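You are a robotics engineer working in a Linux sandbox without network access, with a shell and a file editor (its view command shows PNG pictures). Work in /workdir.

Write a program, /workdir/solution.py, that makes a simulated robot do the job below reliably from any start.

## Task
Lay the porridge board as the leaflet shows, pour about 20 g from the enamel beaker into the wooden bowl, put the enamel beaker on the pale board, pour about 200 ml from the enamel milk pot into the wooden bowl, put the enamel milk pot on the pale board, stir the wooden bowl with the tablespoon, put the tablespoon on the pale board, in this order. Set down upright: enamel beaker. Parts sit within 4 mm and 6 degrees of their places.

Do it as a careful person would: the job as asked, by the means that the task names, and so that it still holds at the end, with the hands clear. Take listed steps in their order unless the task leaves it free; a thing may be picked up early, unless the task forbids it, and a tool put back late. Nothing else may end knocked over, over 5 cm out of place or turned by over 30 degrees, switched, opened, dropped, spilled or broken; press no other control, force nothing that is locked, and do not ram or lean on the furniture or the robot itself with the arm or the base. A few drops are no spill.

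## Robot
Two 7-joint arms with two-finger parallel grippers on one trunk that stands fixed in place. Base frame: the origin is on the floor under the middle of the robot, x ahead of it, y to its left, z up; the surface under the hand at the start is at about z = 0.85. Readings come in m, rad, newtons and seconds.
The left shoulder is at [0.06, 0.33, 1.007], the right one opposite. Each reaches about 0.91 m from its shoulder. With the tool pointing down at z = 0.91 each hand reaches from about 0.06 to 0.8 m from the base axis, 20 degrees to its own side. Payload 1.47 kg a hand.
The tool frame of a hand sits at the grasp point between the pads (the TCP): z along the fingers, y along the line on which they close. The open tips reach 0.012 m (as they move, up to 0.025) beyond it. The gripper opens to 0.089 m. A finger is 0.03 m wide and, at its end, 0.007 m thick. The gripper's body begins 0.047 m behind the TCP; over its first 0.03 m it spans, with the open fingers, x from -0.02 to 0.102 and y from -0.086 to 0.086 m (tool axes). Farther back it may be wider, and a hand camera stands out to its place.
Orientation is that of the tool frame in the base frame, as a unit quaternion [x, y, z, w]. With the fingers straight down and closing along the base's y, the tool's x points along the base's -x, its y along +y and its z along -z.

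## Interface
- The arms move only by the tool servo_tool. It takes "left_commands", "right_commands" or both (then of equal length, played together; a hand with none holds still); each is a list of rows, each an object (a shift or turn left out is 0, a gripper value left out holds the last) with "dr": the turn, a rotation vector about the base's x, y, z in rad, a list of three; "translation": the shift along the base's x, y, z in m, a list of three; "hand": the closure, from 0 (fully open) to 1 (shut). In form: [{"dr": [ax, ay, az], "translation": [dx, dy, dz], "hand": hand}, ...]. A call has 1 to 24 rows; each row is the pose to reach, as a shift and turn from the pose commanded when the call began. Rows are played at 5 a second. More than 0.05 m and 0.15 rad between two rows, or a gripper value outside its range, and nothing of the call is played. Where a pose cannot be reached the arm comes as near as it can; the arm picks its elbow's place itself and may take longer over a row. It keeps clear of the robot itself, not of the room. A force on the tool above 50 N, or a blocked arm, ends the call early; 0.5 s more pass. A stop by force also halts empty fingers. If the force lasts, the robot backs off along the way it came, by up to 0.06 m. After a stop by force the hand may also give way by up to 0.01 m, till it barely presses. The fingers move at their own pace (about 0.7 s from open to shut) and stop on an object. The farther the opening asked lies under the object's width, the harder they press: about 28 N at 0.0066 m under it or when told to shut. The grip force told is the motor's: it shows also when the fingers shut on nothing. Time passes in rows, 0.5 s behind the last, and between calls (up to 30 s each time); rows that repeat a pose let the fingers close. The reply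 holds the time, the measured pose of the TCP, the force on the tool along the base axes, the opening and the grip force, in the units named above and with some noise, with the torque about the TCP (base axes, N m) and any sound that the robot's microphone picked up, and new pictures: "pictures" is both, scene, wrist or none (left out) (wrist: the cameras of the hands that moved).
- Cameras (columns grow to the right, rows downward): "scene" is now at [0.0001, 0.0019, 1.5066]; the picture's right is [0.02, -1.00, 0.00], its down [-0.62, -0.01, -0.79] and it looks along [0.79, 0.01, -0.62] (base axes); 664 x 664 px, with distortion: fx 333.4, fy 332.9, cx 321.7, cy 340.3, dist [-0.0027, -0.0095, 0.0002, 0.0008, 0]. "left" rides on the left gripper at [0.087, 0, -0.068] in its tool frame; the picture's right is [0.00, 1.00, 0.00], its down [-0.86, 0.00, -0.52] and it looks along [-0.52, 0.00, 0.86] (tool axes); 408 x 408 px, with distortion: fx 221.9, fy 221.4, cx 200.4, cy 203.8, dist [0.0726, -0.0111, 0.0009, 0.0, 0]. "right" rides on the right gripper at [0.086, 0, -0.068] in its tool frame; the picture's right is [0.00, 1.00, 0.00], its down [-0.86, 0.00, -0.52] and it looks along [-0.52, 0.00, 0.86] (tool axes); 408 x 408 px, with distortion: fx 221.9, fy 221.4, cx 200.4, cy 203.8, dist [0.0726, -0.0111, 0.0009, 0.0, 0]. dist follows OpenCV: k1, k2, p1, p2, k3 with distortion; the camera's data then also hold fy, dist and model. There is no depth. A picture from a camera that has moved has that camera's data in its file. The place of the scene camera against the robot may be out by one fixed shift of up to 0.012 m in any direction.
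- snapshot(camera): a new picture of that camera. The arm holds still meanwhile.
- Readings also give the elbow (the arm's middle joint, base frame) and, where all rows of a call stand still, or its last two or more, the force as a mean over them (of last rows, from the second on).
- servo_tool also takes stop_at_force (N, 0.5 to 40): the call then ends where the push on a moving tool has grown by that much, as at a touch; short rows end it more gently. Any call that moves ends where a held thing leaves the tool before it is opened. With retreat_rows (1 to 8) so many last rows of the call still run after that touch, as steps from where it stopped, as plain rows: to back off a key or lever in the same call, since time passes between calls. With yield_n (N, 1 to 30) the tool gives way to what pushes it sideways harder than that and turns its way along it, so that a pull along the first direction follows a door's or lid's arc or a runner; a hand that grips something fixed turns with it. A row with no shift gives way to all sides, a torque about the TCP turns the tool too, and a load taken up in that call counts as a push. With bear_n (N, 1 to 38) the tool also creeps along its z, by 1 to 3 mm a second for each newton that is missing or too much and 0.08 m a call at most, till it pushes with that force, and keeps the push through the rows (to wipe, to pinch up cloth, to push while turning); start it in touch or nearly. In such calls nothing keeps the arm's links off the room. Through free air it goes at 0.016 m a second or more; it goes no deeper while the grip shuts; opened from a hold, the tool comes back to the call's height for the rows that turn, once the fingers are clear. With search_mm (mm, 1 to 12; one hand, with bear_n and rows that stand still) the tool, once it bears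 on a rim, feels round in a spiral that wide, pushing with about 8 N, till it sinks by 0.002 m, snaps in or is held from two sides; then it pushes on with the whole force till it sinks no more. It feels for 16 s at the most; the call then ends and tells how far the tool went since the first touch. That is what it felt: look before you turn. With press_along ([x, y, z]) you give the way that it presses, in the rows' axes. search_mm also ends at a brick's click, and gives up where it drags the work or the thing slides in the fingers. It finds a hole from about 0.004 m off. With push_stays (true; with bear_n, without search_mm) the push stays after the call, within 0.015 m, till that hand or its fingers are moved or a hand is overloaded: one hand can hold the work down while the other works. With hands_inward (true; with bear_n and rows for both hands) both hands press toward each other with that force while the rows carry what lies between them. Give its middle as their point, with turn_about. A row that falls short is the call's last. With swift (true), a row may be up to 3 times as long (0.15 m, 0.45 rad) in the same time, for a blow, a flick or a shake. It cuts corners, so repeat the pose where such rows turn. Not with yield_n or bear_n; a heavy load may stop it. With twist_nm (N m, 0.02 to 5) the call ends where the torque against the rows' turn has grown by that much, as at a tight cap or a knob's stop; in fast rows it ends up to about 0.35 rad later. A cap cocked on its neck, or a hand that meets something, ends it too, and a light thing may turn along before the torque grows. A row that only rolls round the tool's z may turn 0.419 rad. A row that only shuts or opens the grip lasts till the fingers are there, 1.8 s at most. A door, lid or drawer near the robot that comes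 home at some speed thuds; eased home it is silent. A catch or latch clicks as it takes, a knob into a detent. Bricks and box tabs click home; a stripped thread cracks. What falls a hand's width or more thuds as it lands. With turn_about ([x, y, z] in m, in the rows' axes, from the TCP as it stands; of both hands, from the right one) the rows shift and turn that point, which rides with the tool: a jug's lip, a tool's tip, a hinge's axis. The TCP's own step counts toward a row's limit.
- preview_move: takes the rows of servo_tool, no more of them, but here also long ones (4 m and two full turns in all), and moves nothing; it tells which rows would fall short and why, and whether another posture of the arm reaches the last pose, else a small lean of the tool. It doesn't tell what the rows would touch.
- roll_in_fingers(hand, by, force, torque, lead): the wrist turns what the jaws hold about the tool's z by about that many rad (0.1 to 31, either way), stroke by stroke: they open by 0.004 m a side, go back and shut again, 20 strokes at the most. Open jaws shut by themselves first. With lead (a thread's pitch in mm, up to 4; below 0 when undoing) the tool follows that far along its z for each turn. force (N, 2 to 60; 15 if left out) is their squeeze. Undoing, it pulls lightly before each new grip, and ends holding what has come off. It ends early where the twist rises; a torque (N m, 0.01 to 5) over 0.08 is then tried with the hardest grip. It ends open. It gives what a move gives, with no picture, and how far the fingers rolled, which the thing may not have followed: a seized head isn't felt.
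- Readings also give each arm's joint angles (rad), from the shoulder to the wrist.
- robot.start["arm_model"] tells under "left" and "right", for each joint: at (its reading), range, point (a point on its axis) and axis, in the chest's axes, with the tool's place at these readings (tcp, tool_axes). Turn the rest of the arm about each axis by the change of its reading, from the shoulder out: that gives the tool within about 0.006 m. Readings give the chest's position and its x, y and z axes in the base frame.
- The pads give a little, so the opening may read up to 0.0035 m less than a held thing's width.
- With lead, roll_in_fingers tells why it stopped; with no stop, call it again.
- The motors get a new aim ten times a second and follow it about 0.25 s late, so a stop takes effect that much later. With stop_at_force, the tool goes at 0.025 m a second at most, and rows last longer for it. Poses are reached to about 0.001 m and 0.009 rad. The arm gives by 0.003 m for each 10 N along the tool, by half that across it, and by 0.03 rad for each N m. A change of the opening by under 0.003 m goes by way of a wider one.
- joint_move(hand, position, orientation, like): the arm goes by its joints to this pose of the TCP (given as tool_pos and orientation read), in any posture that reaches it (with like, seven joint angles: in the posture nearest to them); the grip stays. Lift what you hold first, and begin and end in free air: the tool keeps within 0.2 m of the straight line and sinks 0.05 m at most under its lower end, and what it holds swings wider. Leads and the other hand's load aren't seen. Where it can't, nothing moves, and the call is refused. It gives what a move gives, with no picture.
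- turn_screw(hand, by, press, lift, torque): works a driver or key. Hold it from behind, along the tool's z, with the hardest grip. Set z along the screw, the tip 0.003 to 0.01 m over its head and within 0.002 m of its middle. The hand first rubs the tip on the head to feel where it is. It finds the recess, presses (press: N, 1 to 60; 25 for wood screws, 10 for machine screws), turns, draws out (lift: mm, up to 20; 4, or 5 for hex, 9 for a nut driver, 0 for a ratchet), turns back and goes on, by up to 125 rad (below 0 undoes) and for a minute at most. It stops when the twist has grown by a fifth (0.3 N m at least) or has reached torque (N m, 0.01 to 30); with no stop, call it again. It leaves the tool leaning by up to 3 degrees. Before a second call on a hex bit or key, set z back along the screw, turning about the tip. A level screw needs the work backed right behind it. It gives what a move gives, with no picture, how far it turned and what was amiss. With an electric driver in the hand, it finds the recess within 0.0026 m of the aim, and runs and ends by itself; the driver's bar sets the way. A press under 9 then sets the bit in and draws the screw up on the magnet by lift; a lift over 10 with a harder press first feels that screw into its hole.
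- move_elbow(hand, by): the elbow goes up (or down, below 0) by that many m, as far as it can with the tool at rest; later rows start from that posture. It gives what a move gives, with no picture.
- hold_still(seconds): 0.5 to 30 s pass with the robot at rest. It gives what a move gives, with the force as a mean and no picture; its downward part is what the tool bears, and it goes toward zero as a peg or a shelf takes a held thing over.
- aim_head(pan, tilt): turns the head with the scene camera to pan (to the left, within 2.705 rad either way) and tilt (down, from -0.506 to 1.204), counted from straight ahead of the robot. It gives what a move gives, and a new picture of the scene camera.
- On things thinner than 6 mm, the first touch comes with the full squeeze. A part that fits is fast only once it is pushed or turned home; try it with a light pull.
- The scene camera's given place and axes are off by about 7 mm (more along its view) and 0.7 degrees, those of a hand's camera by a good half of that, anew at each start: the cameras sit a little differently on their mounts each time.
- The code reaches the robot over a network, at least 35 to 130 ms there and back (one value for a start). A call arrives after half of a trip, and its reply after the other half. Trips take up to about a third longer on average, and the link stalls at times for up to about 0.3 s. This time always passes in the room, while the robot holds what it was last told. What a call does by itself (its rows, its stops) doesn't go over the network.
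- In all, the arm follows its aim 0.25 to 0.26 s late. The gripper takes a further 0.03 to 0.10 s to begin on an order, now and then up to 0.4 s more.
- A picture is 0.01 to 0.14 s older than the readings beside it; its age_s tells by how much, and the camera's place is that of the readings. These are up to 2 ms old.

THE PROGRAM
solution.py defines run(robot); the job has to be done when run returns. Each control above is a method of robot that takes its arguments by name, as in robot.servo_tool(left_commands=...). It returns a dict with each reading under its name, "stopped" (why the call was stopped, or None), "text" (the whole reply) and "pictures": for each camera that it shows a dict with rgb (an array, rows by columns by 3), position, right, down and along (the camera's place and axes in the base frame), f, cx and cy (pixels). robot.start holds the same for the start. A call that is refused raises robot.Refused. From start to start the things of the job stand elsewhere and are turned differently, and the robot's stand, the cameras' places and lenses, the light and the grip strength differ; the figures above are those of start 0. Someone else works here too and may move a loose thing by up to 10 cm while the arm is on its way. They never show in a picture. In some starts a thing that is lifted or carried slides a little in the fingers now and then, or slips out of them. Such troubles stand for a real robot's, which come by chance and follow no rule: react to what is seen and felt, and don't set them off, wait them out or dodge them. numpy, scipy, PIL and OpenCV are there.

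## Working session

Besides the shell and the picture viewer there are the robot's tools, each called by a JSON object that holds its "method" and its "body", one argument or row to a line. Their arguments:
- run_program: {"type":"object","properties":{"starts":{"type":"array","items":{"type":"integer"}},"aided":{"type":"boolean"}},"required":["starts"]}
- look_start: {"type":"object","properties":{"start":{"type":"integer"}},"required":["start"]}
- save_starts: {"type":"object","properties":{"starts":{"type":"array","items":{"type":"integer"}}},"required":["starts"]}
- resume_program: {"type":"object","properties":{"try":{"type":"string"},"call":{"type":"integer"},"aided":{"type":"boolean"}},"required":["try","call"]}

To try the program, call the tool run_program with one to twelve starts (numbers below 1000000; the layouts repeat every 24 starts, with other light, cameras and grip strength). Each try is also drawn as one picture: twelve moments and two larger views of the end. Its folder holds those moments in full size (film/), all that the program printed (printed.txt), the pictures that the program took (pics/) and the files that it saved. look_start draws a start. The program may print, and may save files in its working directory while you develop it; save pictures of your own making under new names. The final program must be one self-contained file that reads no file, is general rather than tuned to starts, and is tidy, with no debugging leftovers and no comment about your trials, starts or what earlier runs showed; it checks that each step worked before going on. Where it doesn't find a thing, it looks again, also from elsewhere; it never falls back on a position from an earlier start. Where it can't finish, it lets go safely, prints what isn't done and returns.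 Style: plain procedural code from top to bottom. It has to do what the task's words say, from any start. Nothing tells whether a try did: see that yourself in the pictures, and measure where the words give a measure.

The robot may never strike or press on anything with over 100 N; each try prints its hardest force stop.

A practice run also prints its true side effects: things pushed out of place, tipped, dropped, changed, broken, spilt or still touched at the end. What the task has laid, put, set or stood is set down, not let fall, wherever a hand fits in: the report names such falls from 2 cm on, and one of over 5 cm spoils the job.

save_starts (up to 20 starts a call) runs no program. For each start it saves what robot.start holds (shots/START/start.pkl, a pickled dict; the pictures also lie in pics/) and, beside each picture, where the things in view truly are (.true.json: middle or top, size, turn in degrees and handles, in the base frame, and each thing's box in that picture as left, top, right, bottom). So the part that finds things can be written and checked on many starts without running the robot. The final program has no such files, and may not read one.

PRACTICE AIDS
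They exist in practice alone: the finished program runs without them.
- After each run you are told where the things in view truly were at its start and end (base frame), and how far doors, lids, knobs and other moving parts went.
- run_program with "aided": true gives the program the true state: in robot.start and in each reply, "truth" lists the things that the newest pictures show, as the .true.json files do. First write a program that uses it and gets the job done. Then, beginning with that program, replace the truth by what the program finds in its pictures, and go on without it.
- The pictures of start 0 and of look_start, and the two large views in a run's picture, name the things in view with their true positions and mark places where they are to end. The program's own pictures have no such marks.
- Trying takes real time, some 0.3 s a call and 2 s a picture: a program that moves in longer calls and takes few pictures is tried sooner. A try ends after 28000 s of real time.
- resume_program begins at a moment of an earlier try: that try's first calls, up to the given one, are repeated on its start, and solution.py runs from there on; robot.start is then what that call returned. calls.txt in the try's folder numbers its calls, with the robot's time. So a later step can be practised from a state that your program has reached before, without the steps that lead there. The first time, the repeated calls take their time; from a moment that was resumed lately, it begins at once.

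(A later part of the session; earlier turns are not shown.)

```bash
cd /workdir && cat dev/p7_handle.py
```

```text
# ---------------------------------------------------------------- taking and setting down

# Opening on the way in and out, and the narrowest and widest opening of a proper hold.
FINGERS = {
    BOWL: (0.035, 0.003, 0.012), POT: (0.035, 0.003, 0.014), BEAKER: (0.085, 0.043, 0.057),
    RASPBERRY: (0.066, 0.041, 0.053), HAZELNUT: (0.066, 0.041, 0.053), SPOON: (0.04, 0.005, 0.019),
}
# Where the pads bear, in the tool frame.
PADS = shift(0, 0, 0.008)
# How far the full pot sags in the fingers.
SAG = np.radians(5.5)
# Heights at which a thing's lowest point clears the boards, the bowl and the pot.
LEVELS = (0.888, 0.938, 0.975)


def grasps(name):
    """Tool poses in the thing's frame at which it can be held, each with a cost."""
    found = []
    if name == SPOON:
        for yaw, lean, cost in ((0, 30, 0), (0, 15, 0.3), (0, 42, 0.3), (0, 0, 0.8), (180, 0, 1), (180, 20, 1.5)):
            lean = np.radians(lean)
            tip = shift(-0.045, 0, 0.002 + 0.015 * np.sin(lean)) @ pointing(np.radians(yaw), lean)
            found.append((tip @ shift(0, 0, -tip_reach(0.013)), cost))
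        return found
    for yaw in degrees(range(0, 360, 15)):
        if name in JARS:
            leans = (52, 64, 76) if tilt_of(things[name]) > 0.7 else (0, 20, 38, 52)
            found += [(shift(0, 0, 0.036) @ pointing(yaw, np.radians(lean)) @ shift(0, 0, -0.008), abs(lean - 20) / 60)
                      for lean in leans]
        if name == BEAKER:
            found += [(shift(0, 0, 0.04) @ pointing(yaw, np.radians(lean)) @ shift(0, 0, -0.008), abs(lean - 68) / 25)
                      for lean in (56, 66, 74)]
        for side in (np.pi / 2, -np.pi / 2):
            if name == BOWL:
                rim = turn(0, 0, yaw) @ shift(0.0694, 0, 0.049) @ turn(0, np.radians(17.5), 0)
                found += [(rim @ pointing(side, lean) @ shift(0, 0, -0.01), 2 * lean) for lean in degrees(0, 20)]
            if name == POT and abs(np.cos(yaw)) < 0.75:
                rim = turn(0, 0, yaw) @ shift(0.0515, 0, 0.084)
                found += [(rim @ pointing(side, lean) @ shift(0, 0, -0.008), 1.5 * lean + abs(np.cos(yaw)) / 2)
                          for lean in degrees(0, 20)]
    return found


def away(poses):
    """The two tool poses by which the open fingers leave each of the poses, or come to it in reverse."""
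    near = poses @ shift(0, 0, -0.035)
    slope = np.hypot(poses[..., 0, 2], poses[..., 1, 2])
    near[..., 2, 3] += 0.05 * np.maximum(slope - 0.5, 0)
    return np.stack([near, shift(0, 0, 0.03) @ near @ shift(0, 0, -0.01)], -3)


def raised(name, poses, level):
    """The thing's poses lifted, if need be, until its lowest point is at the level."""
    poses = np.array(poses)
    poses[..., 2, 3] += np.maximum(level - moved(poses, skin(name))[..., 2].min(-1), 0)
    return poses


def carrying(name, start, goals, levels):
    """Ways (as poses of the thing) from a start up to a level, across, and down to each goal; and their costs."""
    poses, costs = goals
    ways = [np.stack([np.broadcast_to(raised(name, start, level), poses.shape), raised(name, poses, level), poses], 1)
            for level in levels]
    swing = np.linalg.norm(turn_between(start, poses), axis=1)
    return np.concatenate(ways), np.concatenate([costs + 0.25 * swing + 4 * (level - levels[0]) for level in levels])


def turned(places, costs, step=30):
    """Goals that are each of the places turned all round, with the places' costs."""
    yaws = np.array([turn(0, 0, yaw) for yaw in degrees(range(0, 360, step))])
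    return (np.array(places)[:, None] @ yaws).reshape(-1, 4, 4), np.repeat(costs, len(yaws))


def plan_grasp(hand, name, routes):
    """The best grasp after which the arm can follow one of routes(grip): its tool pose and cost, or None."""
    width, heads = FINGERS[name][0], []
    for grasp, cost in grasps(name):
        pose = things[name] @ grasp
        head = np.r_[away(pose)[::-1], [pose, shift(0.02 * UP) @ pose]]
        room = clearance(head[None], width, name, None, np.zeros(4, bool)).min()
        failures = sum(misfit(pose, failed) < 0.045 for failed in state["failed"])
        if room > 0.003 and stretch(hand, head).max() < 0.64:
            heads.append((head, np.linalg.inv(grasp), cost + 30 * max(0.02 - room, 0) + 2 * failures))
    ways, costs, grips = [], [], []
    for head, grip, cost in heads:
        poses, route_costs = routes(grip)
        ways.append(np.concatenate([np.broadcast_to(head, (len(poses), 4, 4, 4)), poses @ np.linalg.inv(grip)], 1))
        costs.append(cost + route_costs + 0.15 * np.linalg.norm(turn_between(pointing(bearing(hand, head[0, :3, 3])), head[0])))
        grips.append(np.broadcast_to(grip, (len(poses), 4, 4)))
    if not ways:
        return None
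    ways, costs, grips = map(np.concatenate, (ways, costs, grips))
    best = choose(hand, ways, costs, width, name, grips, range(3, ways.shape[1]))
    return best and (ways[best[0], 2], best[1])


def holding():
    return state["held"] is not None and FINGERS[state["held"]][1] < read(state["hand"], "width") < FINGERS[state["held"]][2]


def note_looks():
    """Remember the edges in a band round the outline of the thing that has just been gripped."""
    hand, name = state["hand"], state["held"]
    picture, pose = take_picture(hand), tool(hand) @ state["grip"]
    view, mask = lens(picture) @ pose, open_view(picture, name, pose)
    points, normals, _ = contours(view, name)
    seen = points @ view[:, :3].T + view[:, 3]
    seen = (seen + np.pad(normals, ((0, 0), (0, 1))) * seen[:, 2:] * np.linspace(-6, 6, 7)[:, None, None]).reshape(-1, 3)
    points = np.linalg.solve(view[:, :3], (seen - view[:, 3]).T).T
    points = points[mask.ravel()[gather(mask, pixels(view, points))] > 0]
    state["looks"] = points, grain_at(picture, pixels(view, points[None]))[0]


def slide(length):
    """How the held thing's pose in the tool changes when it slides so far.

    Things slide downward, but the beaker's taper presses it out mouth first, and its foot sinks meanwhile.
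    """
    name, grip = state["held"], state["grip"]
    if name != BEAKER:
        return shift(length * tool(state["hand"])[2, :3] * (-1, 0, -1))
    mouth = moved(grip, [WALL[name][-1][1] * UP])[0]
    sinking = 23 * min(length, 0.008) * np.sin(tilt_of(things[name]))
    return shift(mouth + length * grip[:3, 2]) @ turn(0, sinking, 0) @ shift(-mouth)


def held_fit(picture):
    """How the held thing sits in the fingers: as it did, unless the picture clearly shows that it has slid."""
    pose, (points, grain) = tool(state["hand"]), state["looks"]
    pads = shift(0, 0, 0.02) if state["held"] == SPOON else PADS
    angles, drops = np.mgrid[-24:25:1.5, 0:0.0201:0.00125].reshape(2, -1)
    grips = np.array([slide(drop) @ pads @ turn(0, np.radians(angle), 0) @ np.linalg.inv(pads)
                      for angle, drop in zip(angles, drops)]) @ state["grip"]
    now = grain_at(picture, pixels(lens(picture) @ pose, moved(grips, points)))
    scores = (now * grain).sum((1, 2)) / np.sqrt((now * now).sum((1, 2)) * (grain * grain).sum() + 1e-9)
    scores -= 0.002 * np.abs(angles) + 2 * drops
    best, still = np.argmax(scores), scores[(np.abs(angles) < 2) & (drops < 0.002)].max()
    debug("hold", state["held"], "best %.1f %.4f %.2f still %.2f" % (angles[best], drops[best], scores[best], still))
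    return grips[best] if scores[best] > max(still + (0.15 if state["held"] == POT else 0.07), 0.4) else state["grip"]


def check_hold():
    """Look at the held thing and note how it sits in the fingers; return the picture."""
    hand, name = state["hand"], state["held"]
    if not holding():
        raise Slipped(f"the {name} is not in the fingers")
    picture = take_picture(hand)
    state["grip"] = held_fit(picture)
    things[name] = tool(hand) @ state["grip"]
    debug("   width %.4f" % read(hand, "width"), versus(name))
    return picture


def carry(poses, step=0.03, swing=0.12):
    """Lead the held thing through the poses; where it cannot go on, bring it back the way it came."""
    hand, name = state["hand"], state["held"]
    way = np.array([tool(hand), *(np.asarray(poses) @ np.linalg.inv(state["grip"]))])
    arrived = move(hand, way[1:], step, swing)
    if not arrived and holding():
        way = np.r_[way[:1], between(way[None], step, swing)[0][0]]
        move(hand, way[np.argmin(misfit(way, tool(hand)))::-1])
    things[name] = tool(hand) @ state["grip"]
    if not arrived:
        raise Slipped(f"the {name} could not be carried all the way")


def release():
    """Open the fingers and take the hand clear."""
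    hand, name = state["hand"], state["held"]
    things[name] = tool(hand) @ state["grip"]
    set_fingers(hand, FINGERS[name][0])
    state["held"] = None
    way = away(tool(hand))
    move(hand, [*way, shift(0.03 * UP) @ way[1]], 0.02)


def still_there(name, picture):
    """Whether a picture from close by shows the thing just where it is thought to be."""
    masks = [open_view(picture, name)]
    here = rating(name, things[name], [picture], masks)[0]
    best = polish(name, things[name], [picture], masks, freedom(BOWL))[1]
    debug("   still there?", name, "%.2f %.2f" % (here, best), versus(name))
    return here > 0.5 and best < here + 0.08


def grasp(hand, name, pose, certain):
    """Close the fingers at the pose and lift, unless a last look casts doubt on the thing's place.

    Tell whether the thing is now held.
    """
    place = things[name]
    near, far = away(pose)
    arrived = move(hand, [far], width=FINGERS[name][0])
    if arrived and not (certain or still_there(name, take_picture(hand))):
        return False
    state.update(hand=hand, held=name, grip=np.linalg.inv(pose) @ place)
    if arrived and move(hand, [near], 0.02) and move(hand, [near]) and move(hand, [pose], 0.006, stop_at_force=5):
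        set_fingers(hand, 0)
    if not holding():
        release()
        things[name] = place
        state["failed"].append(pose)
        return False
    debug("grasped", name, read(hand, "width"), (tool(hand) - pose)[:3, 3], versus(name))
    note_looks()
    carry([shift(0.015 * UP) @ place], 0.01)
    if name == POT:
        tangent = np.cross(state["grip"][:3, 2], (0, np.sign(state["grip"][1, 3]), 0))
        state["grip"] = turn(SAG * tangent) @ state["grip"]
    check_hold()
    if name == POT:
        note_looks()
    return True


def fetch(hand, name, routes, cost):
    """Measure a thing's place and grasp it so that one of routes(grip) can follow; tell whether it is held.

    The arm starts from rest unless it finds a grasp of about the given cost from where it has looked.
    """
    doubted = None
    for _ in range(3):
        seen_by = locate(name, hand)[0]["camera"]
        plan = seen_by == hand and plan_grasp(hand, name, routes)
        if not plan or plan[1] > cost + 0.5:
            rest(seen_by)
            plan = plan_grasp(hand, name, routes)
        if not plan:
            return False
        if grasp(hand, name, plan[0], doubted is not None and apart(doubted, things[name]) < 0.003):
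            return True
        doubted = things[name]
    return False


def routes_to(name, goals, _grip):
    """High ways of a thing from where it is to the goals, which are the same for every grip."""
    return carrying(name, things[name], goals, LEVELS[2:])


def best_hand(name, routes, hands):
    """The cost of the best grasp that one of the hands has, and that hand; or None."""
    plans = [(plan_grasp(hand, name, routes), hand) for hand in hands]
    return min(((plan[1], hand) for plan, hand in plans if plan), default=None)


def take(name, routes, hands=HANDS):
    """Take a thing so that one of routes(grip) can follow; if need be, first stand it up or bring it nearer."""
    for _ in range(10):
        for hand in HANDS:
            rest(hand)
        keep_track()
        ways, goals = routes, None
        best = best_hand(name, ways, hands) if tilt_of(things[name]) < 0.7 else None
        if best is None:
            goals = handy_goals(name, routes, hands)
            ways = partial(routes_to, name, goals)
            best = best_hand(name, ways, HANDS)
        if best is None:
            locate(name)
        elif fetch(best[1], name, ways, best[0]):
            if goals is None and tilt_of(things[name]) < 0.7:
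                return
            if not (goals and set_down(lambda: goals)):
                set_aside()
    raise Trouble(f"the {name} could not be taken")


def free_goals(name):
    """Free places on the table in front, where both hands reach well."""
    places, costs = [], []
    for x in (0.3, 0.36, 0.42):
        for y in np.arange(-0.25, 0.4, 0.07):
            points = np.r_[ring(0.1 if name in (SPOON, BOWL, POT) else 0.05, 0, 16), [(0, 0, 0)]] + (x, y, TABLE + 0.01)
            if gap_to_tall(points, name).min() > 0.02 and gap_to_flat(points).min() > 0.009:
                places.append(shift(x, y, TABLE))
                costs.append(8 * np.hypot(x - 0.38, y - 0.15))
    poses, costs = turned(np.reshape(places, (-1, 4, 4))[np.argsort(costs)[:6]], np.sort(costs)[:6])
    if name == SPOON:
        costs = costs + 2 * (1 - poses[:, :2, 0] @ (0.8, -0.6))
    return poses, costs


def handy_goals(name, routes, hands):
    """Free places in front from which, turned as it would be there, one of the hands could use the thing."""
    poses, costs = free_goals(name)
    place, good = things[name], []
    for index in np.argsort(costs)[:30 if name in (POT, SPOON) else 0]:
        things[name] = poses[index]
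        if len(good) < 8 and any(plan_grasp(hand, name, routes) for hand in hands):
            good.append(index)
    things[name] = place
    return (poses[good], costs[good]) if good else (poses, costs)


def set_aside():
    """Set the held thing down on a free place in front."""
    name = state["held"]
    if not set_down(lambda: free_goals(name)):
        raise Trouble(f"there is no room to set the {name} down")


def set_down(goals):
    """Carry the held thing to one of goals(), set it down there and let go; tell whether one was in reach."""
    hand, name = state["hand"], state["held"]
    keep_track()
    for _ in range(4):
        poses, costs = carrying(name, things[name], goals(), LEVELS)
        ways = poses @ np.linalg.inv(state["grip"])
        ways = np.concatenate([ways, away(ways[:, -1])], 1)
        best = choose(hand, ways, costs, FINGERS[name][0], name, state["grip"], range(3), travel=[1], least=0.002)
        if not best:
            return False
        *way, goal = poses[best[0]]
        grip = state["grip"]
        carry(way)
        picture = check_hold()
        if keep_track() or state["grip"] is not grip:
            continue
        if goal[2, 3] > TABLE and name in RECESS:
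            carry([shift(0.02 * UP) @ goal])
            board = things[BOARD]
            things[BOARD] = fit({BOARD: board}, [picture, check_hold()], {BOARD: (0.001, 0.001, 1e-6, 1e-6, 1e-6, 0.005)})[0][BOARD]
            goal = things[BOARD] @ np.linalg.inv(board) @ goal
        lower(goal)
        release()
        return True
    return False


def lower(goal):
    """Bring the held thing down on the goal until it bears on something."""
    hand, name = state["hand"], state["held"]
    above = shift((0.014 if name in JARS else 0.012) * UP) @ goal
    carry([above], 0.012, 0.06)
    carry([above], 0.012, 0.06)
    move(hand, [shift(-0.035 * UP) @ tool(hand)], 0.0025, stop_at_force=4)
    height = (tool(hand) @ state["grip"])[2, 3] - goal[2, 3]
    debug("lowered", name, "%.4f" % height, (tool(hand) @ state["grip"] - goal)[:2, 3], state["reading"]["stopped"] is not None)
    if name in JARS and height > 0.005 and goal[2, 3] > TABLE:
        call("servo_tool", **{f"{hand}_commands": [{}] * 5}, bear_n=8, search_mm=4, press_along=(-UP).tolist())
        debug("felt", state["reading"]["text"][:400], (tool(hand) @ state["grip"] - goal)[:3, 3])
```

```bash
cd /workdir && cat dev/p8_steps.py; cat /tmp/sm.py; cat dev/off.py
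```

```text
# ---------------------------------------------------------------- putting things in their places


def pale_goals(name):
    """Places on the pale board, cheapest where they leave most room for the other tools."""
    board = things[PALE] @ turn(0, 0, 0 if things[PALE][0, 1] > 0 else np.pi) @ shift(0, 0, SLAB[PALE][2])
    best = {BEAKER: (0.0, 0.04), POT: (0.1, 0.005), SPOON: (0.05, -0.04)}[name]
    spots = np.array([(x, y) for x in np.arange(-0.13, 0.135, 0.01) for y in np.arange(-0.055, 0.06, 0.01)])
    costs = (10 if name == SPOON else 60) * np.linalg.norm(np.c_[np.abs(spots[:, 0]), spots[:, 1]] - best, axis=1)
    costs += 2.0 * (spots[:, 0] < 0) * (name == POT)
    poses, costs = turned([board @ shift(*spot, 0) for spot in spots], costs, 15 if name == SPOON else 30)
    points = moved(poses, skin(name))
    foot = points[:, skin(name)[:, 2] < 0.01]
    edge = (np.array(SLAB[PALE][:2]) / 2 - np.abs(moved(np.linalg.inv(board), foot)[..., :2])).min((1, 2))
    room = gap_to_tall(points, name).min(1)
    costs = costs + 60 * np.maximum(0.014 - edge, 0) + 60 * np.maximum(0.025 - room, 0)
    order = np.flatnonzero((edge > 0.002) & (room > 0.006))
    order = order[np.argsort(costs[order])]
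    order = np.r_[order[:60], order[60:600:7], order[600::37]]
    return poses[order], costs[order]


def goals_of(name):
    """The poses in which a thing may end, and their costs."""
    if name in RECESS:
        return turned([things[BOARD] @ shift(RECESS[name])], [0.0], 15 if name in JARS else 30)
    return pale_goals(name)


def in_place(name):
    """Whether a thing, as last seen, stands level in its recess or on the pale board."""
    local = np.linalg.inv(things[BOARD if name in RECESS else PALE]) @ things[name]
    if name in RECESS:
        top = moved(local, [WALL[name][-1][1] * UP])[0]
        limit = 0.005 if name in state["placed"] else 0.003
        return np.linalg.norm(top[:2] - RECESS[name][:2]) < limit and tilt_of(local) < 0.1
    return (np.abs(local[:2, 3]) < np.array(SLAB[PALE][:2]) / 2 - 0.015).all() and tilt_of(local) < 0.1


def inspect(name, hand=None):
    """Look whether a thing is in its place."""
    if name in RECESS:
        things.update(fit({BOARD: things[BOARD]}, locate(name, hand), {BOARD: freedom(BOARD)})[0])
    else:
        search(name, hand)
    debug("in place?", name, in_place(name), (np.linalg.inv(things[BOARD if name in RECESS else PALE]) @ things[name])[:3, 3], versus(name), versus(BOARD))
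    return in_place(name)


def put(name):
    """Set a thing, held or not, in its place, until a look shows that it is there."""
    state["placed"].discard(name)
    for _ in range(6):
        try:
            if state["held"] is None:
                take(name, lambda grip: routes_to(name, goals_of(name), grip))
            if not set_down(lambda: goals_of(name)):
                set_aside()
            elif inspect(name, state["hand"]):
                state["placed"].add(name)
                return
        except Slipped as trouble:
            recover(trouble)
    raise Trouble(f"the {name} would not come to its place")


def tidy():
    """Put back whatever has left the place where it was put."""
    for hand in HANDS:
        rest(hand)
    keep_track()
    for name in NAMES:
        if name in state["placed"] and not in_place(name) and not inspect(name):
            put(name)


def recover(trouble):
    """Get the hand free after a slip or a blocked move, setting down whatever it still holds."""
    debug("recover", trouble)
    hand, name = state["hand"], state["held"]
    if name is None:
        return
    try:
        if holding() and name in LIP_PATH and tilt_of(things[name]) > 0.6:
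            tip(0)
        if holding() and name == SPOON and tilt_of(things[name]) > 0.6:
            carry([raised(name, things[name], LEVELS[1])])
        check_hold()
        set_aside()
    except Trouble:
        if holding():
            move(hand, [shift(-0.3 * UP) @ tool(hand)], 0.004, stop_at_force=4)
        if holding() and not state["reading"]["stopped"]:
            raise Trouble(f"the {name} can be set down nowhere and stays in the hand")
        release()
        things[name] = upright(name, things[name])
        rest(locate(name, hand)[0]["camera"])


# ---------------------------------------------------------------- work at the bowl

FLAKE_GRAMS = 20.0
MILK_GRAMS = 203.0
# For each tilt of a vessel (degrees), how far its lip is beyond the bowl's middle and above the bowl's foot.
LIP_PATH = {
    BEAKER: ((0, -0.01, 0.17), (60, 0.01, 0.124), (82, 0.025, 0.096), (90, 0.004, 0.086), (118, 0.006, 0.086)),
    POT: ((0, -0.03, 0.175), (45, 0.02, 0.145), (70, 0.032, 0.11), (88, 0.037, 0.085)),
}
# Grams that the pot weighs after it has run off at a tilt, and those tilts.
POT_KEEPS = ((270, 294, 332, 430), (86, 82, 77, 60))
# Tilts at which nothing comes out.
HELD_BACK = {BEAKER: 82.0, POT: 45.0}
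# Variance (square grams) of a weighing that lasts one second.
WEIGHING_NOISE = 255.0
# Area of the bowl's floor (square millimetres) whose looks change when a gram of flakes lands.
FLAKE_AREA = 850.0


def pouring(name, grip, headings, tilts):
    """Poses (headings x tilts) of a vessel that tips into the bowl toward each heading."""
    tool_axes = np.linalg.inv(grip)
    toward = -tool_axes[:2, 3] if name == POT else tool_axes[:2, 2]
    lip = turn(0, 0, np.arctan2(toward[1], toward[0])) @ shift(WALL[name][-1][0], 0, WALL[name][-1][1])
    angles, aheads, heights = np.transpose(LIP_PATH[name])
    tipped = [shift(np.interp(tilt, angles, aheads), 0, np.interp(tilt, angles, heights)) @ turn(0, np.radians(tilt), 0)
              for tilt in tilts]
    poses = tipped @ np.linalg.inv(lip)
    poses[:, 2, 3] += np.maximum(0.107 - moved(poses @ tool_axes, [CAMERA])[:, 0, 2], 0)
    return np.array([standing(*things[BOWL][:3, 3], heading) for heading in headings])[:, None] @ poses


def stirring(headings, slopes):
    """Poses of the spoon above the bowl and with its tip near the bowl's floor, for each slope and heading."""
    poses = np.array([standing(*things[BOWL][:3, 3], heading) @ shift(0.004, 0, 0.0135) @ turn(0, slope, 0) @ shift(-0.099, 0, -0.014)
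                      for slope in slopes for heading in headings])
    return np.stack([shift(0.075 * UP) @ poses, poses, *(shift(step) @ poses for step in ring(0.024, 0, 4))], 1)


def use_routes(name, grip, levels):
    """Ways of a tool from where it is, at one of the levels, to its work at the bowl; and their costs."""
    headings = degrees(range(0, 360, 15))
    if name == SPOON:
        work, costs = stirring(headings, degrees(70, 62, 52)), np.repeat((0, 0.2, 0.6), len(headings))
    else:
        work, costs = pouring(name, grip, headings, [point[0] for point in LIP_PATH[name]]), 0
    ways, costs = carrying(name, things[name], (work[:, 0], costs), levels)
    return np.concatenate([ways, np.tile(work[:, 1:], (len(levels), 1, 1, 1))], 1), costs


def bring_to_bowl(name):
    """Take a tool and hold it over the bowl; return the poses that are planned for its work."""
    take(name, lambda grip: use_routes(name, grip, LEVELS[2:]), ["left"])
    keep_track()
    for _ in range(4):
        hand, grip = state["hand"], state["grip"]
        poses, costs = use_routes(name, grip, LEVELS)
        best = choose(hand, poses @ np.linalg.inv(grip), costs, float(read(hand, "width")), name, grip,
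                      range(poses.shape[1]), travel=[1], least=0.002)
        if not best or not in_place(BOWL):
            break
        carry(poses[best[0], :3], 0.025, 0.1)
        check_hold()
        if not keep_track() and state["grip"] is grip:
            state["heading"] = np.arctan2(*poses[best[0], -1, 1::-1, 2])
            return poses[best[0], 2:]
    raise Slipped(f"the {name} cannot be used as it is held")


def use(name):
    """Do a tool's work at the bowl, taking the tool afresh if it slips."""
    for _ in range(8):
        tidy()
        try:
            poses = bring_to_bowl(name)
            if name == BEAKER:
                pour_flakes()
            elif name == POT:
                pour_milk()
            else:
                stir(*poses[:2])
            return
        except Slipped as trouble:
            recover(trouble)
    raise Trouble(f"the {name} could not be used")


def tip(tilt, shakes=0):
    """Tip the held vessel over the bowl from its present tilt to this one (degrees), then shake it lengthwise."""
    name = state["held"]
    now = np.degrees(tilt_of(things[name]))
    stride = 1.3 if name == POT and tilt > HELD_BACK[POT] else 6.5
    poses = pouring(name, state["grip"], [state["heading"]], np.linspace(now, tilt, 2 + int(abs(tilt - now) / stride))[1:])[0]
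    strokes = [poses[-1] @ shift(0, 0, stroke) for stroke in [-0.016, 0.016] * shakes + [0, 0] * bool(shakes)]
    carry([*poses, *strokes], 0.04)
    if not holding():
        raise Slipped(f"the {name} is not in the fingers")


def floor_pattern():
    """Tip the beaker back and look at the bowl's floor: its fine pattern by the millimetre, and where it is in view."""
    tip(HELD_BACK[BEAKER])
    picture = check_hold()
    grid = np.dstack([*np.mgrid[-50:51, -50:51] / 1000, np.full((101, 101), 0.012)])
    spots = np.float32(pixels(lens(picture) @ things[BOWL], grid))
    mask = picture["inside"].copy()
    paint_out(mask, lens(picture), moved(things[BEAKER], SHAPES[BEAKER][0]))
    shown = np.float32(cv2.remap(mask, spots, None, cv2.INTER_NEAREST))
    logs = np.log(np.maximum(cv2.remap(picture["rgb"], spots, None, cv2.INTER_LINEAR), 0) + 8) * shown[..., None]
    level = cv2.GaussianBlur(logs, (0, 0), 6) / (cv2.GaussianBlur(shown, (0, 0), 6)[..., None] + 1e-6)
    return logs - level, (cv2.erode(shown, np.ones((3, 3))) > 0) & (np.linalg.norm(grid[..., :2], axis=2) < 0.047)


def landed(before, after):
    """Roughly how many grams of flakes have landed between two patterns of the bowl's floor."""
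    near, shown = np.ones((3, 3)), before[1] & after[1]
    change = np.maximum(after[0] - cv2.dilate(before[0], near), cv2.erode(before[0], near) - after[0]).max(2)
    share = cv2.morphologyEx(np.uint8((change > 0.08) & shown), cv2.MORPH_OPEN, np.ones((2, 2))).sum() / (shown.sum() + 100)
    return -np.log(1 - share) * np.pi * 47 ** 2 / FLAKE_AREA


def pour_flakes():
    """Shake the flakes out in small lots.

    The camera tells roughly how much each lot was, and long weighings at the wrist correct the sum: a Kalman filter
    keeps the beaker's first weight, the grams poured and the true grams for each gram seen.
    """
    hand, pattern = state["hand"], floor_pattern()
    if "flakes" not in state:
        state["flakes"] = np.array([weigh(hand, 720), 0.0, 1.05]), np.diag([WEIGHING_NOISE / 720, 0.0, 0.06])
        debug("beaker weighs", state["flakes"][0][0])
    values, spread = state["flakes"]
    tilt = 93 + 0.2 * values[1]
    for _ in range(300):
        lack = FLAKE_GRAMS - values[1]
        if np.sqrt(spread[1, 1]) > max(0.95, lack / 3.5):
            scale = np.array([1.0, -1.0, 0.0])
            gain = spread @ scale / (scale @ spread @ scale + WEIGHING_NOISE / 30)
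            grams = weigh(hand, 30)
            values += gain * (grams - scale @ values)
            spread -= np.outer(gain, scale @ spread)
            debug("   weighed %.1f" % grams, values, np.sqrt(np.diag(spread)))
        elif lack < 0.5 or tilt > 125:
            break
        elif (np.linalg.inv(state["grip"]) @ PADS)[2, 3] < 0.028:
            raise Slipped(f"the {BEAKER} has slid too far in the fingers")
        else:
            tip(tilt, 2 if lack > 4 else 1)
            before, pattern = pattern, floor_pattern()
            seen = landed(before, pattern)
            step = np.array([[1, 0, 0], [0, 1, seen], [0, 0, 1]])
            values[:] = step @ values
            spread[:] = step @ spread @ step.T + np.diag([0, 0.004 + 0.05 * seen + 0.05 * seen ** 2, 0.0005 * seen])
            debug("   lot at %.1f seen %.2f" % (tilt, seen), values, np.sqrt(np.diag(spread)), "grip %.4f" % (np.linalg.inv(state["grip"]) @ PADS)[2, 3])
            tilt += 0.7 * max(1 - seen / np.clip(lack / 5, 0.3, 1.4), -3)
    debug("flakes poured", values, np.sqrt(np.diag(spread)))
    tip(0)
    check_hold()
    if abs(values[1] - FLAKE_GRAMS) > 6:
        raise Trouble(f"{values[1]:.0f} g came out of the {BEAKER}")


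def pour_milk():
    """Pour nearly all that is asked in one go, then top up, weighing the pot in between."""
    hand = state["hand"]
    tip(HELD_BACK[POT])
    if "full pot" not in state:
        state["full pot"] = weigh(hand, 90)
    full = state["full pot"]
    tilt = np.interp(full - MILK_GRAMS, *POT_KEEPS)
    for _ in range(10):
        tip(tilt)
        call("hold_still", seconds=1.0)
        tip(HELD_BACK[POT])
        lack = MILK_GRAMS - (full - weigh(hand, 45))
        debug("milk at %.1f full %.1f lack %.1f" % (tilt, full, lack))
        if lack < 7:
            break
        tilt += min(lack / 7, 8)
    tip(0)
    if abs(lack) > 25:
        raise Trouble(f"{MILK_GRAMS - lack:.0f} g came out of the {POT}")
    check_hold()


def stir(above, low):
    """Dip the spoon to just over the bowl's floor, lead it round and round, and let it drip off."""
    hand, height = state["hand"], 0.0
    carry([shift(0.025 * UP) @ low], 0.015)
    if not move(hand, [low @ np.linalg.inv(state["grip"])], 0.004, stop_at_force=2.5):
        height = (tool(hand) @ state["grip"])[2, 3] - low[2, 3] + 0.005
    debug("dipped", height, versus(SPOON))
    circle = [shift(step) @ low for step in ring(0.024, height, 12)]
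    for _ in range(4):
        carry(circle * 2)
        check_hold()
    carry([shift(height * UP) @ low, above], 0.012)
    call("hold_still", seconds=4)
    check_hold()


# ---------------------------------------------------------------- the job

STEPS = [(f"lay the {name} on the {BOARD}", put, name) for name in RECESS] + [
    (f"pour 20 g from the {BEAKER}", use, BEAKER), (f"put the {BEAKER} on the {PALE}", put, BEAKER),
    (f"pour 200 ml from the {POT}", use, POT), (f"put the {POT} on the {PALE}", put, POT),
    (f"stir the {BOWL}", use, SPOON), (f"put the {SPOON} on the {PALE}", put, SPOON)]


def run(robot):
    state.update(robot=robot, reading=robot.start, arms=robot.start["arm_model"], chest=shift(robot.start["chest position"]),
                 errors={camera: np.zeros(6) for camera in (*HANDS, "scene")}, hand="left", held=None, placed=set(), heading=0.0,
                 surroundings=[], failed=[])
    open_steps = [text for text, _, _ in STEPS] + ["check that everything is still in its place"]
    try:
        survey()
        debug_all()
        for _, step, name in STEPS:
            debug("STEP", open_steps[0])
            step(name)
            open_steps.pop(0)
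        inspect(BOWL)
        tidy()
        open_steps.pop(0)
    except (Trouble, robot.Refused) as trouble:
        print(f"Stopped: {trouble}.")
        try:
            recover(trouble)
        except (Trouble, robot.Refused) as further:
            print(f"While letting go: {further}.")
    for hand in HANDS:
        if state["held"] is None or hand != state["hand"]:
            rest(hand)
    for text in open_steps:
        print(f"Not done: {text}.")
import sys,re
for run in sys.argv[1:]:
    out=[]
    for l in open(f'/workdir/runs/{run}/printed.txt'):
        m=re.match(r'\[(\d+) (\d+)\|\d+\]\s+(.*)',l)
        if not m:
            if l.startswith(('Stopped','Traceback','While')) or 'Error' in l: out.append('!!'+l.strip()[:70])
            continue
        n,t,s=m.groups(); s=s.replace('enamel ','').replace('wooden ','').replace('porridge ','').replace(' jar','').replace('milk pot','pot').replace('raspberry','rasp').replace('hazelnut','haz').replace('tablespoon','spoon')
        f=lambda x:[float(v) for v in re.findall(r'-?\d+\.?\d*(?:e-?\d+)?',x)]
        if s.startswith('STEP'): out.append('|'+n)
        elif s.startswith('calibrated'): out.append('cal'+s.split()[1])
        elif s.startswith('grasped'): out.append('G'+s.split()[1][:3]+'%.1f'%(1000*f(s)[0]))
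        elif s.startswith('lowered'): out.append('L%.1f'%(1000*f(s)[0])+('' if 'True' in s else '(no touch)'))
        elif s.startswith('in place?'):
            v=f(s); w=s.split()[2]; R={'bowl':(-.04,0),'rasp':(.092,.042),'haz':(.092,-.042)}.get(w)
            out.append(('ok' if 'True' in s else 'NO')+('%.1f'%(1000*((v[0]-R[0])**2+(v[1]-R[1])**2)**.5) if R else ''))
        elif s.startswith('hold'):
            v=f(s)
            if v[2]>max(v[3]+(0.15 if 'pot' in s else .07),.4): out.append('SLID%.0f/%.0f@%s'%(v[0],1000*v[1],n))
        elif s.startswith('width') and 'tilt' in s:
            v=f(s); e=sum(x*x for x in v[1:4])**.5
            if e>6 or abs(v[-1]-v[-2])>6: out.append('err%.0f/%.0f@%s'%(e,v[-1]-v[-2],n))
        elif s.startswith('located') and 'err' in s:
            v=f(s); e=sum(x*x for x in v[:3])**.5
            if e>4: out.append('loc%s%.0f@%s'%(s.split()[1][:3],e,n))
        elif s.startswith('recover'): out.append('REC@'+n+'('+s[12:50]+')')
        elif s.startswith('moved:'): out.append('mv'+s.split()[1][:3]+'@'+n)
        elif s.startswith('felt'): out.append('felt')
        elif s.startswith('milk at'): out.append('M%.0f:%.0f'%(f(s)[0],f(s)[2]))
        elif s.startswith('flakes poured'): out.append('F%.1f'%f(s)[1])
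        elif s.startswith('dipped'): out.append('dip%.0f'%(1000*f(s)[0]))
        elif s.startswith('move ended') and 'as was asked' not in s: out.append('END@'+n+'('+s[11:50]+')')
        elif s.startswith('stopped') and 'as was asked' in s: out.append('t')
        elif s.startswith('preview'): out.append('pv')
        elif s.startswith('no way'): out.append('nw')
        elif s.startswith('refused'): out.append('REFUSED@'+n)
    s=' '.join(out).replace('t L','L'); s=re.sub(r'(nw ){2,}',lambda m:'nw*%d '%(len(m.group(0))//3),s)
    print(run[4:],s)
import sys,time; sys.path.insert(0,'/workdir/dev')
for f in ('p1_head','p2_motion','p3_plan','p4_see','p5_find','p6_look','p7_handle','p8_steps','dbg'):
    try: exec(compile(open(f'/workdir/dev/{f}.py').read(),f+'.py','exec'))
    except FileNotFoundError: pass
from data import *
from sheet import sheet
NAMES=(BOARD,PALE,BOWL,POT,RASPBERRY,HAZELNUT,BEAKER,SPOON)
class R0: start=pickle.load(open('/workdir/shots/0/start.pkl','rb'))
setup(R0)
def reset(): state['errors']={c:np.zeros(6) for c in ('left','right','scene')}; things.clear(); state['surroundings']=[]; state['failed']=[]
reset()
def dev(p):
    r=dict(R0.start)
    for h in HANDS:
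        r[h+'_tool_pos']=p['tool'][h][:3,3]; r[h+'_orientation']=Rotation.from_matrix(p['tool'][h][:3,:3]).as_quat(); r[h+'_width']=p['width'][h]; r[h+'_joint angles']=p['joints'][h] if 'joints' in p else np.array([0,-2.,0,0.5,0,0,0])
    state['reading']=r; q=develop(p,p['cam']); q['id']=p.get('id'); q['tag']=p['tag']; return q
def truth(p): return {t['name']:true_pose(t) for t in p['truth'] if t['name'] in NAMES}
def load(run): return pickle.load(open(f'/workdir/runs/{run}/log.pkl','rb'))[1]
def show(pic,poses,k=2,mask=None):
    im=np.clip(pic['rgb'],0,255).astype(np.uint8)
    if mask is not None: im=np.where(mask[...,None]>0,im,im//2+np.uint8([0,0,90]))
    im=cv2.resize(im,None,fx=k,fy=k,interpolation=cv2.INTER_CUBIC)
    for n,T in poses.items():
        v=lens(pic)@T
        if v[2,3]<0.02: continue
        for s in SHAPES[n]:
            for u,w in (pixels(v,outline(v,s,3)[0])+0.5)*k-0.5: cv2.circle(im,(int(round(u)),int(round(w))),0 if k>2 else 1,(0,255,0),-1)
    return im
def calibrate_true(pics,T):
    poses={n:T[n] for n in (BOARD,PALE) if n in T}
    old=dict(things); things.update(T)
    r=fit(poses,pics,{n:(1e-6,)*6 for n in poses},(.028,.02,.012,.006,.003,.003),sorted({p['camera'] for p in pics}))
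    things.clear(); things.update(old); return r[1]
def tones_of(pic):
    logs=np.log(np.maximum(pic['rgb'],0)+8)
    tones = cv2.transform(logs, np.array([[1, -1, 0], [0, 1, -1], [1 / 3, 1 / 3, 1 / 3]]))
    samples = tones[::4, ::4].reshape(-1, 3)
    samples = samples[samples[:, 2] >= min(np.log(60), np.median(samples[:, 2]))]
    grey = np.zeros(3)
    for spread in (0.12, 0.08, 0.05, 0.05):
        weights = np.exp(-0.5 * ((samples[:, :2] - grey[:2]) ** 2).sum(1) / spread ** 2) + 1e-9
        grey = weights @ samples / weights.sum()
    return tones-grey
_load=load
def load(run):
    P=_load(run)
    for p in P:
        if p['rgb'].ndim<3: p['rgb']=cv2.imdecode(p['rgb'],1)
        for h in HANDS:
            if isinstance(p['tool'][h],tuple):
                a,b=p['tool'][h]; T=np.eye(4); T[:3,3]=a; T[:3,:3]=b if np.ndim(b)==2 else (b.as_matrix() if hasattr(b,'as_matrix') else Rotation.from_quat(b).as_matrix()); p['tool'][h]=T
    return P

def recall(p):
    things.clear(); things.update(p['things']); state.update(errors=dict(p['errors']),held=p['held'],hand=p['hand'],grip=p['grip'],surroundings=p['surroundings']); return dev(p)
```

```bash
cd /workdir && python /tmp/sm.py $(ls runs | grep ^019) 2>&1 | sed -E 's/err[0-9]+\/-?[0-9]+@[0-9]+ /e /g' | cut -c1-620
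```

```text
start25 cal0.87 cal0.91 |32 Gbow7.1 L0.5 ok0.8 |65 Gras47.4 L6.7 felt ok0.7 |103 lochaz8@112 lochaz6@120 Ghaz47.6 e e e L4.9 NO12.7 Ghaz47.5 L5.5 felt ok0.8 |182 Gbea52.5 SLID6/0@234 F19.6 |375 L-1.0 ok |386 nw Gpot9.6 M83:10 M85:6 |430 L0.8 ok |441 Gspo15.9 e mvras@466 e mvhaz@469 L-6.2 Gspo16.2 dip0 |519 L0.4 ok ok1.6
start29 cal0.93 cal0.94 |32 Gbow7.2 L-0.8 ok2.5 |79 Gras47.7 mvbea@103 L4.3 Gras47.8 L6.7 felt ok0.4 |148 Ghaz47.7 L1.2 ok1.0 |185 ok1.0 Gbea52.9 SLID6/0@247 e e SLID-3/4@343 SLID-2/5@394 SLID0/4@413 F19.8 |428 L0.1 ok |439 Gpot9.0 M83:14 M85:4 |483 SLID9/2@486 L1.1 ok |497 Gspo16.2 SLID4/6@520 pv L-6.0 Gspo12.4 END@569(left stopped in row 2 (left hand): the ) REC@569(spoon could not be carried all the way) nw Gspo13.2 dip0 |629 nw L-0.6 Gspo16.5 e L14.3 ok ok1.0
start34 cal0.92 cal0.92 |32 Gbow7.1 L0.0 ok2.5 |65 Gras48.0 L0.8 ok1.1 |102 Ghaz47.6 L-0.4 ok0.6 |137 nw Gbea52.8 SLID3/5@248 F19.5 |392 L1.7 ok |403 nw Gpot9.8 M83:6 |441 L2.4 ok |454 Gspo16.0 SLID0/10@476 e e L-9.5 Gspo15.9 dip0 |529 L0.6 ok ok2.3
start40 cal0.91 cal0.92 |32 nw t Gbow7.4 L0.2 ok1.2 |78 Gras47.5 L0.6 ok1.3 |115 Ghaz47.5 L-0.1 ok1.6 |154 Gbea52.1 SLID-3/4@176 SLID2/5@320 F20.0 |355 L-0.2 ok |366 Gpot9.6 M83:12 M85:4 |408 L0.8 ok |421 locspo7@431 locspo7@441 Gspo7.2 e e L5.0 mvspo@463 Gspo16.7 dip0 |503 SLID14/2@507 L0.7 ok ok1.4
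start41 cal0.9 cal0.91 |32 Gbow7.2 SLID0/6@48 L-0.4 ok1.7 |65 Gras47.5 L6.9 felt ok0.7 |103 Ghaz48.1 L7.4 felt END@135(left None 0.0094513626451939 [ 0.305  0) ok1.6 |141 ok1.5 nw Gbea51.4 SLID4/5@254 SLID-4/5@261 F19.8 |283 L-1.0 ok |294 nw Gpot9.4 M83:15 M85:2 |338 L2.1 ok |349 Gspo15.8 END@372(right stopped in row 13 (right hand): t) REC@372(spoon could not be carried all the way) Gspo15.9 dip0 |416 nw L0.3 nw Gspo15.8 L-0.9 ok ok1.5
start44 cal0.94 cal0.96 |32 Gbow6.7 L-0.8 ok2.7 |65 Gras48.2 L7.1 felt ok0.8 |101 Ghaz47.6 L-0.2 ok1.3 |140 ok3.3 nw Gbea52.7 e e e e e e e e e e e e e e e e e e e e e e e e e SLID3/4@290 SLID0/4@293 SLID-3/4@297 F19.8 |325 L-0.8 ok |336 Gpot9.7 M83:8 M84:-1 |389 L1.4 ok |402 Gspo15.9 REC@420(spoon is not in the fingers) Gspo16.4 dip0 |479 L11.9 ok ok3.1
start46 cal0.89 cal0.9 |32 Gbow7.2 L0.7 ok2.1 |65 Gras48.0 e mvpal@90 L5.3 felt ok0.9 |104 Ghaz47.8 L0.9 ok1.2 |141 nw Gbea52.1 SLID8/0@204 SLID2/2@216 SLID0/4@353 F19.6 |381 SLID-3/2@384 L0.6 ok |395 nw Gpot9.5 M83:11 M84:4 |439 L3.2 ok |450 Gspo16.8 L-1.0 Gspo16.7 dip0 |517 L-0.0 ok ok2.2
start50 cal0.89 cal0.92 |32 Gbow7.2 L-1.9 ok0.7 |65 Gras48.0 L-0.1 ok1.1 |102 nw Ghaz47.6 END@124(left stopped in row 8 (left hand): the ) REC@124(haz could not be carried all the way) nw Ghaz48.0 L1.3 ok1.1 |169 nw Gbea52.1 SLID4/5@259 SLID-2/2@278 F19.5 |341 L0.1 ok |352 nw Gpot9.5 M83:7 |390 L2.2 ok |401 Gspo11.7 END@419(right stopped in row 1 (right hand): th) REC@419(spoon could not be carried all the way) Gspo7.4 e e L-0.5 Gspo16.7 dip0 |493 L1.8 ok ok1.1
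start51 cal0.92 cal0.95 |32 Gbow7.3 L-0.1 ok1.3 |79 Gras48.2 L-1.0 ok1.2 |116 Ghaz47.1 L6.4 felt ok1.0 |154 Gbea52.8 SLID4/0@208 e e e e e SLID-2/4@300 F20.0 |371 L-0.2 ok |382 nw Gpot9.6 M82:11 M84:3 |426 L3.7 ok |437 Gspo16.5 L-0.2 Gspo16.4 dip0 |501 L-1.0 ok ok1.3
start55 cal0.87 cal0.89 |32 t Gbow7.3 L0.2 ok0.7 |80 Gras47.2 L8.0 felt ok0.8 |118 Ghaz47.9 L0.8 ok0.1 |155 Gbea52.8 e SLID6/0@335 F20.1 |395 L1.2 ok |406 Gpot9.7 M83:16 M85:-2 |450 L1.0 ok |461 Gspo16.6 L0.1 Gspo16.3 dip0 |524 L-0.1 ok ok0.8
start57 cal0.94 cal0.94 |32 Gbow6.9 L0.2 NO3.1 Gbow7.4 SLID0/6@86 L1.1 ok2.4 |103 Gras47.9 L1.5 ok1.3 |140 Ghaz47.8 L1.9 ok0.8 |179 Gbea52.8 e e SLID0/5@248 SLID0/2@254 SLID-2/2@260 SLID-3/5@285 REC@285(beaker has slid too far in the fingers) L-1.4 Gbea52.4 SLID12/1@318 e SLID-12/8@321 e SLID12/0@324 e SLID-10/1@327 e REC@328(beaker cannot be used as it is held) e e L-7.8 Gbea52.8 SLID4/0@427 SLID4/0@433 F19.6 SLID-3/5@468 e |468 e L3.3 ok |479 nw Gpot7.7 L1.5 Gpot7.3 M84:22 M87:12 M88:1 |559 SLID0/8@562 L-2.2 ok |573 Gspo16.9 SLID-8/1@594 e L0.7 Gspo16.3 e dip0 e e e e e |639 e L0.8 ok ok2.5
start63 cal0.94 cal0.95 |32 Gbow7.2 L-0.8 ok0.9 |73 Gras47.5 L0.2 ok1.4 |108 Ghaz47.9 L1.5 ok0.9 |145 Gbea52.8 SLID4/0@202 e F20.0 e |429 L2.3 ok |440 Gpot9.7 M83:10 M84:5 |493 L1.8 ok |506 locspo337@516 locspo340@525 locspo339@534 locspo326@543 locspo313@552 locspo309@561 locspo314@570 locspo306@579 locspo299@588 locspo307@597 !!Stopped: the tablespoon could not be taken. REC@597(spoon could not be taken)
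```

```bash
cd /workdir && grep -n "tablespoon" runs/019_start63/printed.txt | grep -v chose | cut -c1-190 | head -60
```

```text
59:[32 63|305]    rated tablespoon 0.66 [ 0.744  -0.0048  0.858 ] -92 0
60:[32 63|310]    rated tablespoon 0.63 [ 0.745  -0.0321  0.858 ] -92 0
61:[32 63|315]    rated tablespoon 0.64 [ 0.7461 -0.0743  0.858 ] 94 0
70:[32 63|331]     tablespoon [ 0.744  -0.0048  0.85  ] | err mm [122.  281.2   0.5] yaw -92/-2 tilt 0.0/0
668:[512 3391|6410]    rated tablespoon 0.64 [0.7447 0.0012 0.858 ] -92 0
669:[512 3391|6416]    rated tablespoon 0.66 [0.7452 0.0292 0.858 ] 96 0
670:[512 3391|6416]    rated tablespoon 0.6 [0.7547 0.071  0.858 ] 91 0
671:[512 3391|6416]    rated tablespoon 0.64 [0.743  0.0085 0.858 ] -95 0
676:[516 3403|6432]    rated tablespoon 0.65 [0.7451 0.0282 0.858 ] 96 0
677:[516 3403|6432]    there? tablespoon left 0.63 0.97
678:[516 3403|6432] located tablespoon | err mm [123.1 314.2   0.5] yaw 96/-2 tilt 0.0/0
682:[519 3410|6441]    there? tablespoon scene 0.54 0.95
693:[521 3432|6480]    rated tablespoon 0.66 [0.7454 0.03   0.858 ] 96 0
698:[525 3439|6490]    rated tablespoon 0.64 [0.7455 0.0305 0.858 ] 96 0
699:[525 3439|6490]    there? tablespoon left 0.64 0.95
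700:[525 3439|6490] located tablespoon | err mm [123.5 316.5   0.5] yaw 96/-2 tilt 0.0/0
704:[528 3446|6500]    there? tablespoon scene 0.55 0.94
715:[530 3469|6541]    rated tablespoon 0.67 [0.7455 0.0291 0.858 ] 96 0
720:[534 3476|6550]    rated tablespoon 0.64 [0.745  0.0297 0.858 ] 96 0
721:[534 3476|6550]    there? tablespoon left 0.63 0.95
722:[534 3476|6550] located tablespoon | err mm [123.  315.7   0.5] yaw 96/-2 tilt 0.0/0
726:[537 3482|6559]    there? tablespoon scene 0.54 0.95
737:[539 3504|6600]    rated tablespoon 0.71 [0.7523 0.0151 0.858 ] 91 0
742:[543 3508|6608]    rated tablespoon 0.67 [0.7539 0.012  0.858 ] 91 0
743:[543 3508|6608]    there? tablespoon left 0.66 1.00
744:[543 3508|6608] located tablespoon | err mm [131.9 298.    0.5] yaw 91/-2 tilt 0.0/0
748:[546 3514|6617]    there? tablespoon scene 0.43 1.00
759:[548 3537|6658]    rated tablespoon 0.7 [0.7505 0.0142 0.858 ] 88 0
764:[552 3540|6664]    rated tablespoon 0.71 [0.7481 0.0009 0.858 ] 90 0
765:[552 3540|6664] located tablespoon | err mm [126.1 286.9   0.5] yaw 90/-2 tilt 0.0/0
769:[555 3547|6674]    there? tablespoon scene 0.52 1.00
780:[557 3570|6711]    rated tablespoon 0.69 [0.7537 0.0022 0.858 ] 91 0
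785:[561 3574|6718]    rated tablespoon 0.71 [ 0.7476 -0.004   0.858 ] 91 0
786:[561 3574|6718] located tablespoon | err mm [125.6 282.    0.5] yaw 91/-2 tilt 0.0/0
790:[564 3580|6727]    there? tablespoon scene 0.54 1.00
801:[566 3603|6765]    rated tablespoon 0.72 [0.7547 0.0001 0.858 ] 90 0
806:[570 3608|6774]    rated tablespoon 0.69 [ 0.7528 -0.0007  0.858 ] 93 0
807:[570 3608|6774]    there? tablespoon left 0.67 1.00
808:[570 3608|6774] located tablespoon | err mm [130.8 285.3   0.5] yaw 93/-2 tilt 0.0/0
812:[573 3615|6785]    there? tablespoon scene 0.49 1.00
823:[575 3637|6825]    rated tablespoon 0.71 [ 0.7494 -0.0075  0.858 ] 90 0
828:[579 3641|6832]    rated tablespoon 0.72 [ 0.7489 -0.008   0.858 ] 90 0
829:[579 3641|6832] located tablespoon | err mm [126.9 278.    0.5] yaw 90/-2 tilt 0.0/0
833:[582 3648|6840]    there? tablespoon scene 0.52 1.00
844:[584 3670|6877]    rated tablespoon 0.7 [ 0.7555 -0.0159  0.858 ] 89 0
849:[588 3676|6884]    rated tablespoon 0.71 [ 0.751  -0.0166  0.858 ] 88 0
850:[588 3676|6884] located tablespoon | err mm [129.  269.4   0.5] yaw 88/-2 tilt 0.0/0
854:[591 3684|6892]    there? tablespoon scene 0.54 1.00
865:[593 3705|6924]    rated tablespoon 0.75 [ 0.7534 -0.008   0.858 ] 91 0
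870:[597 3709|6930]    rated tablespoon 0.71 [ 0.7543 -0.0085  0.858 ] 91 0
871:[597 3709|6930]    there? tablespoon left 0.70 1.00
872:[597 3709|6930] located tablespoon | err mm [132.3 277.5   0.5] yaw 91/-2 tilt 0.0/0
873:Stopped: the tablespoon could not be taken.
874:[597 3709|6930] recover the tablespoon could not be taken
877:Not done: put the tablespoon on the pale board.
```

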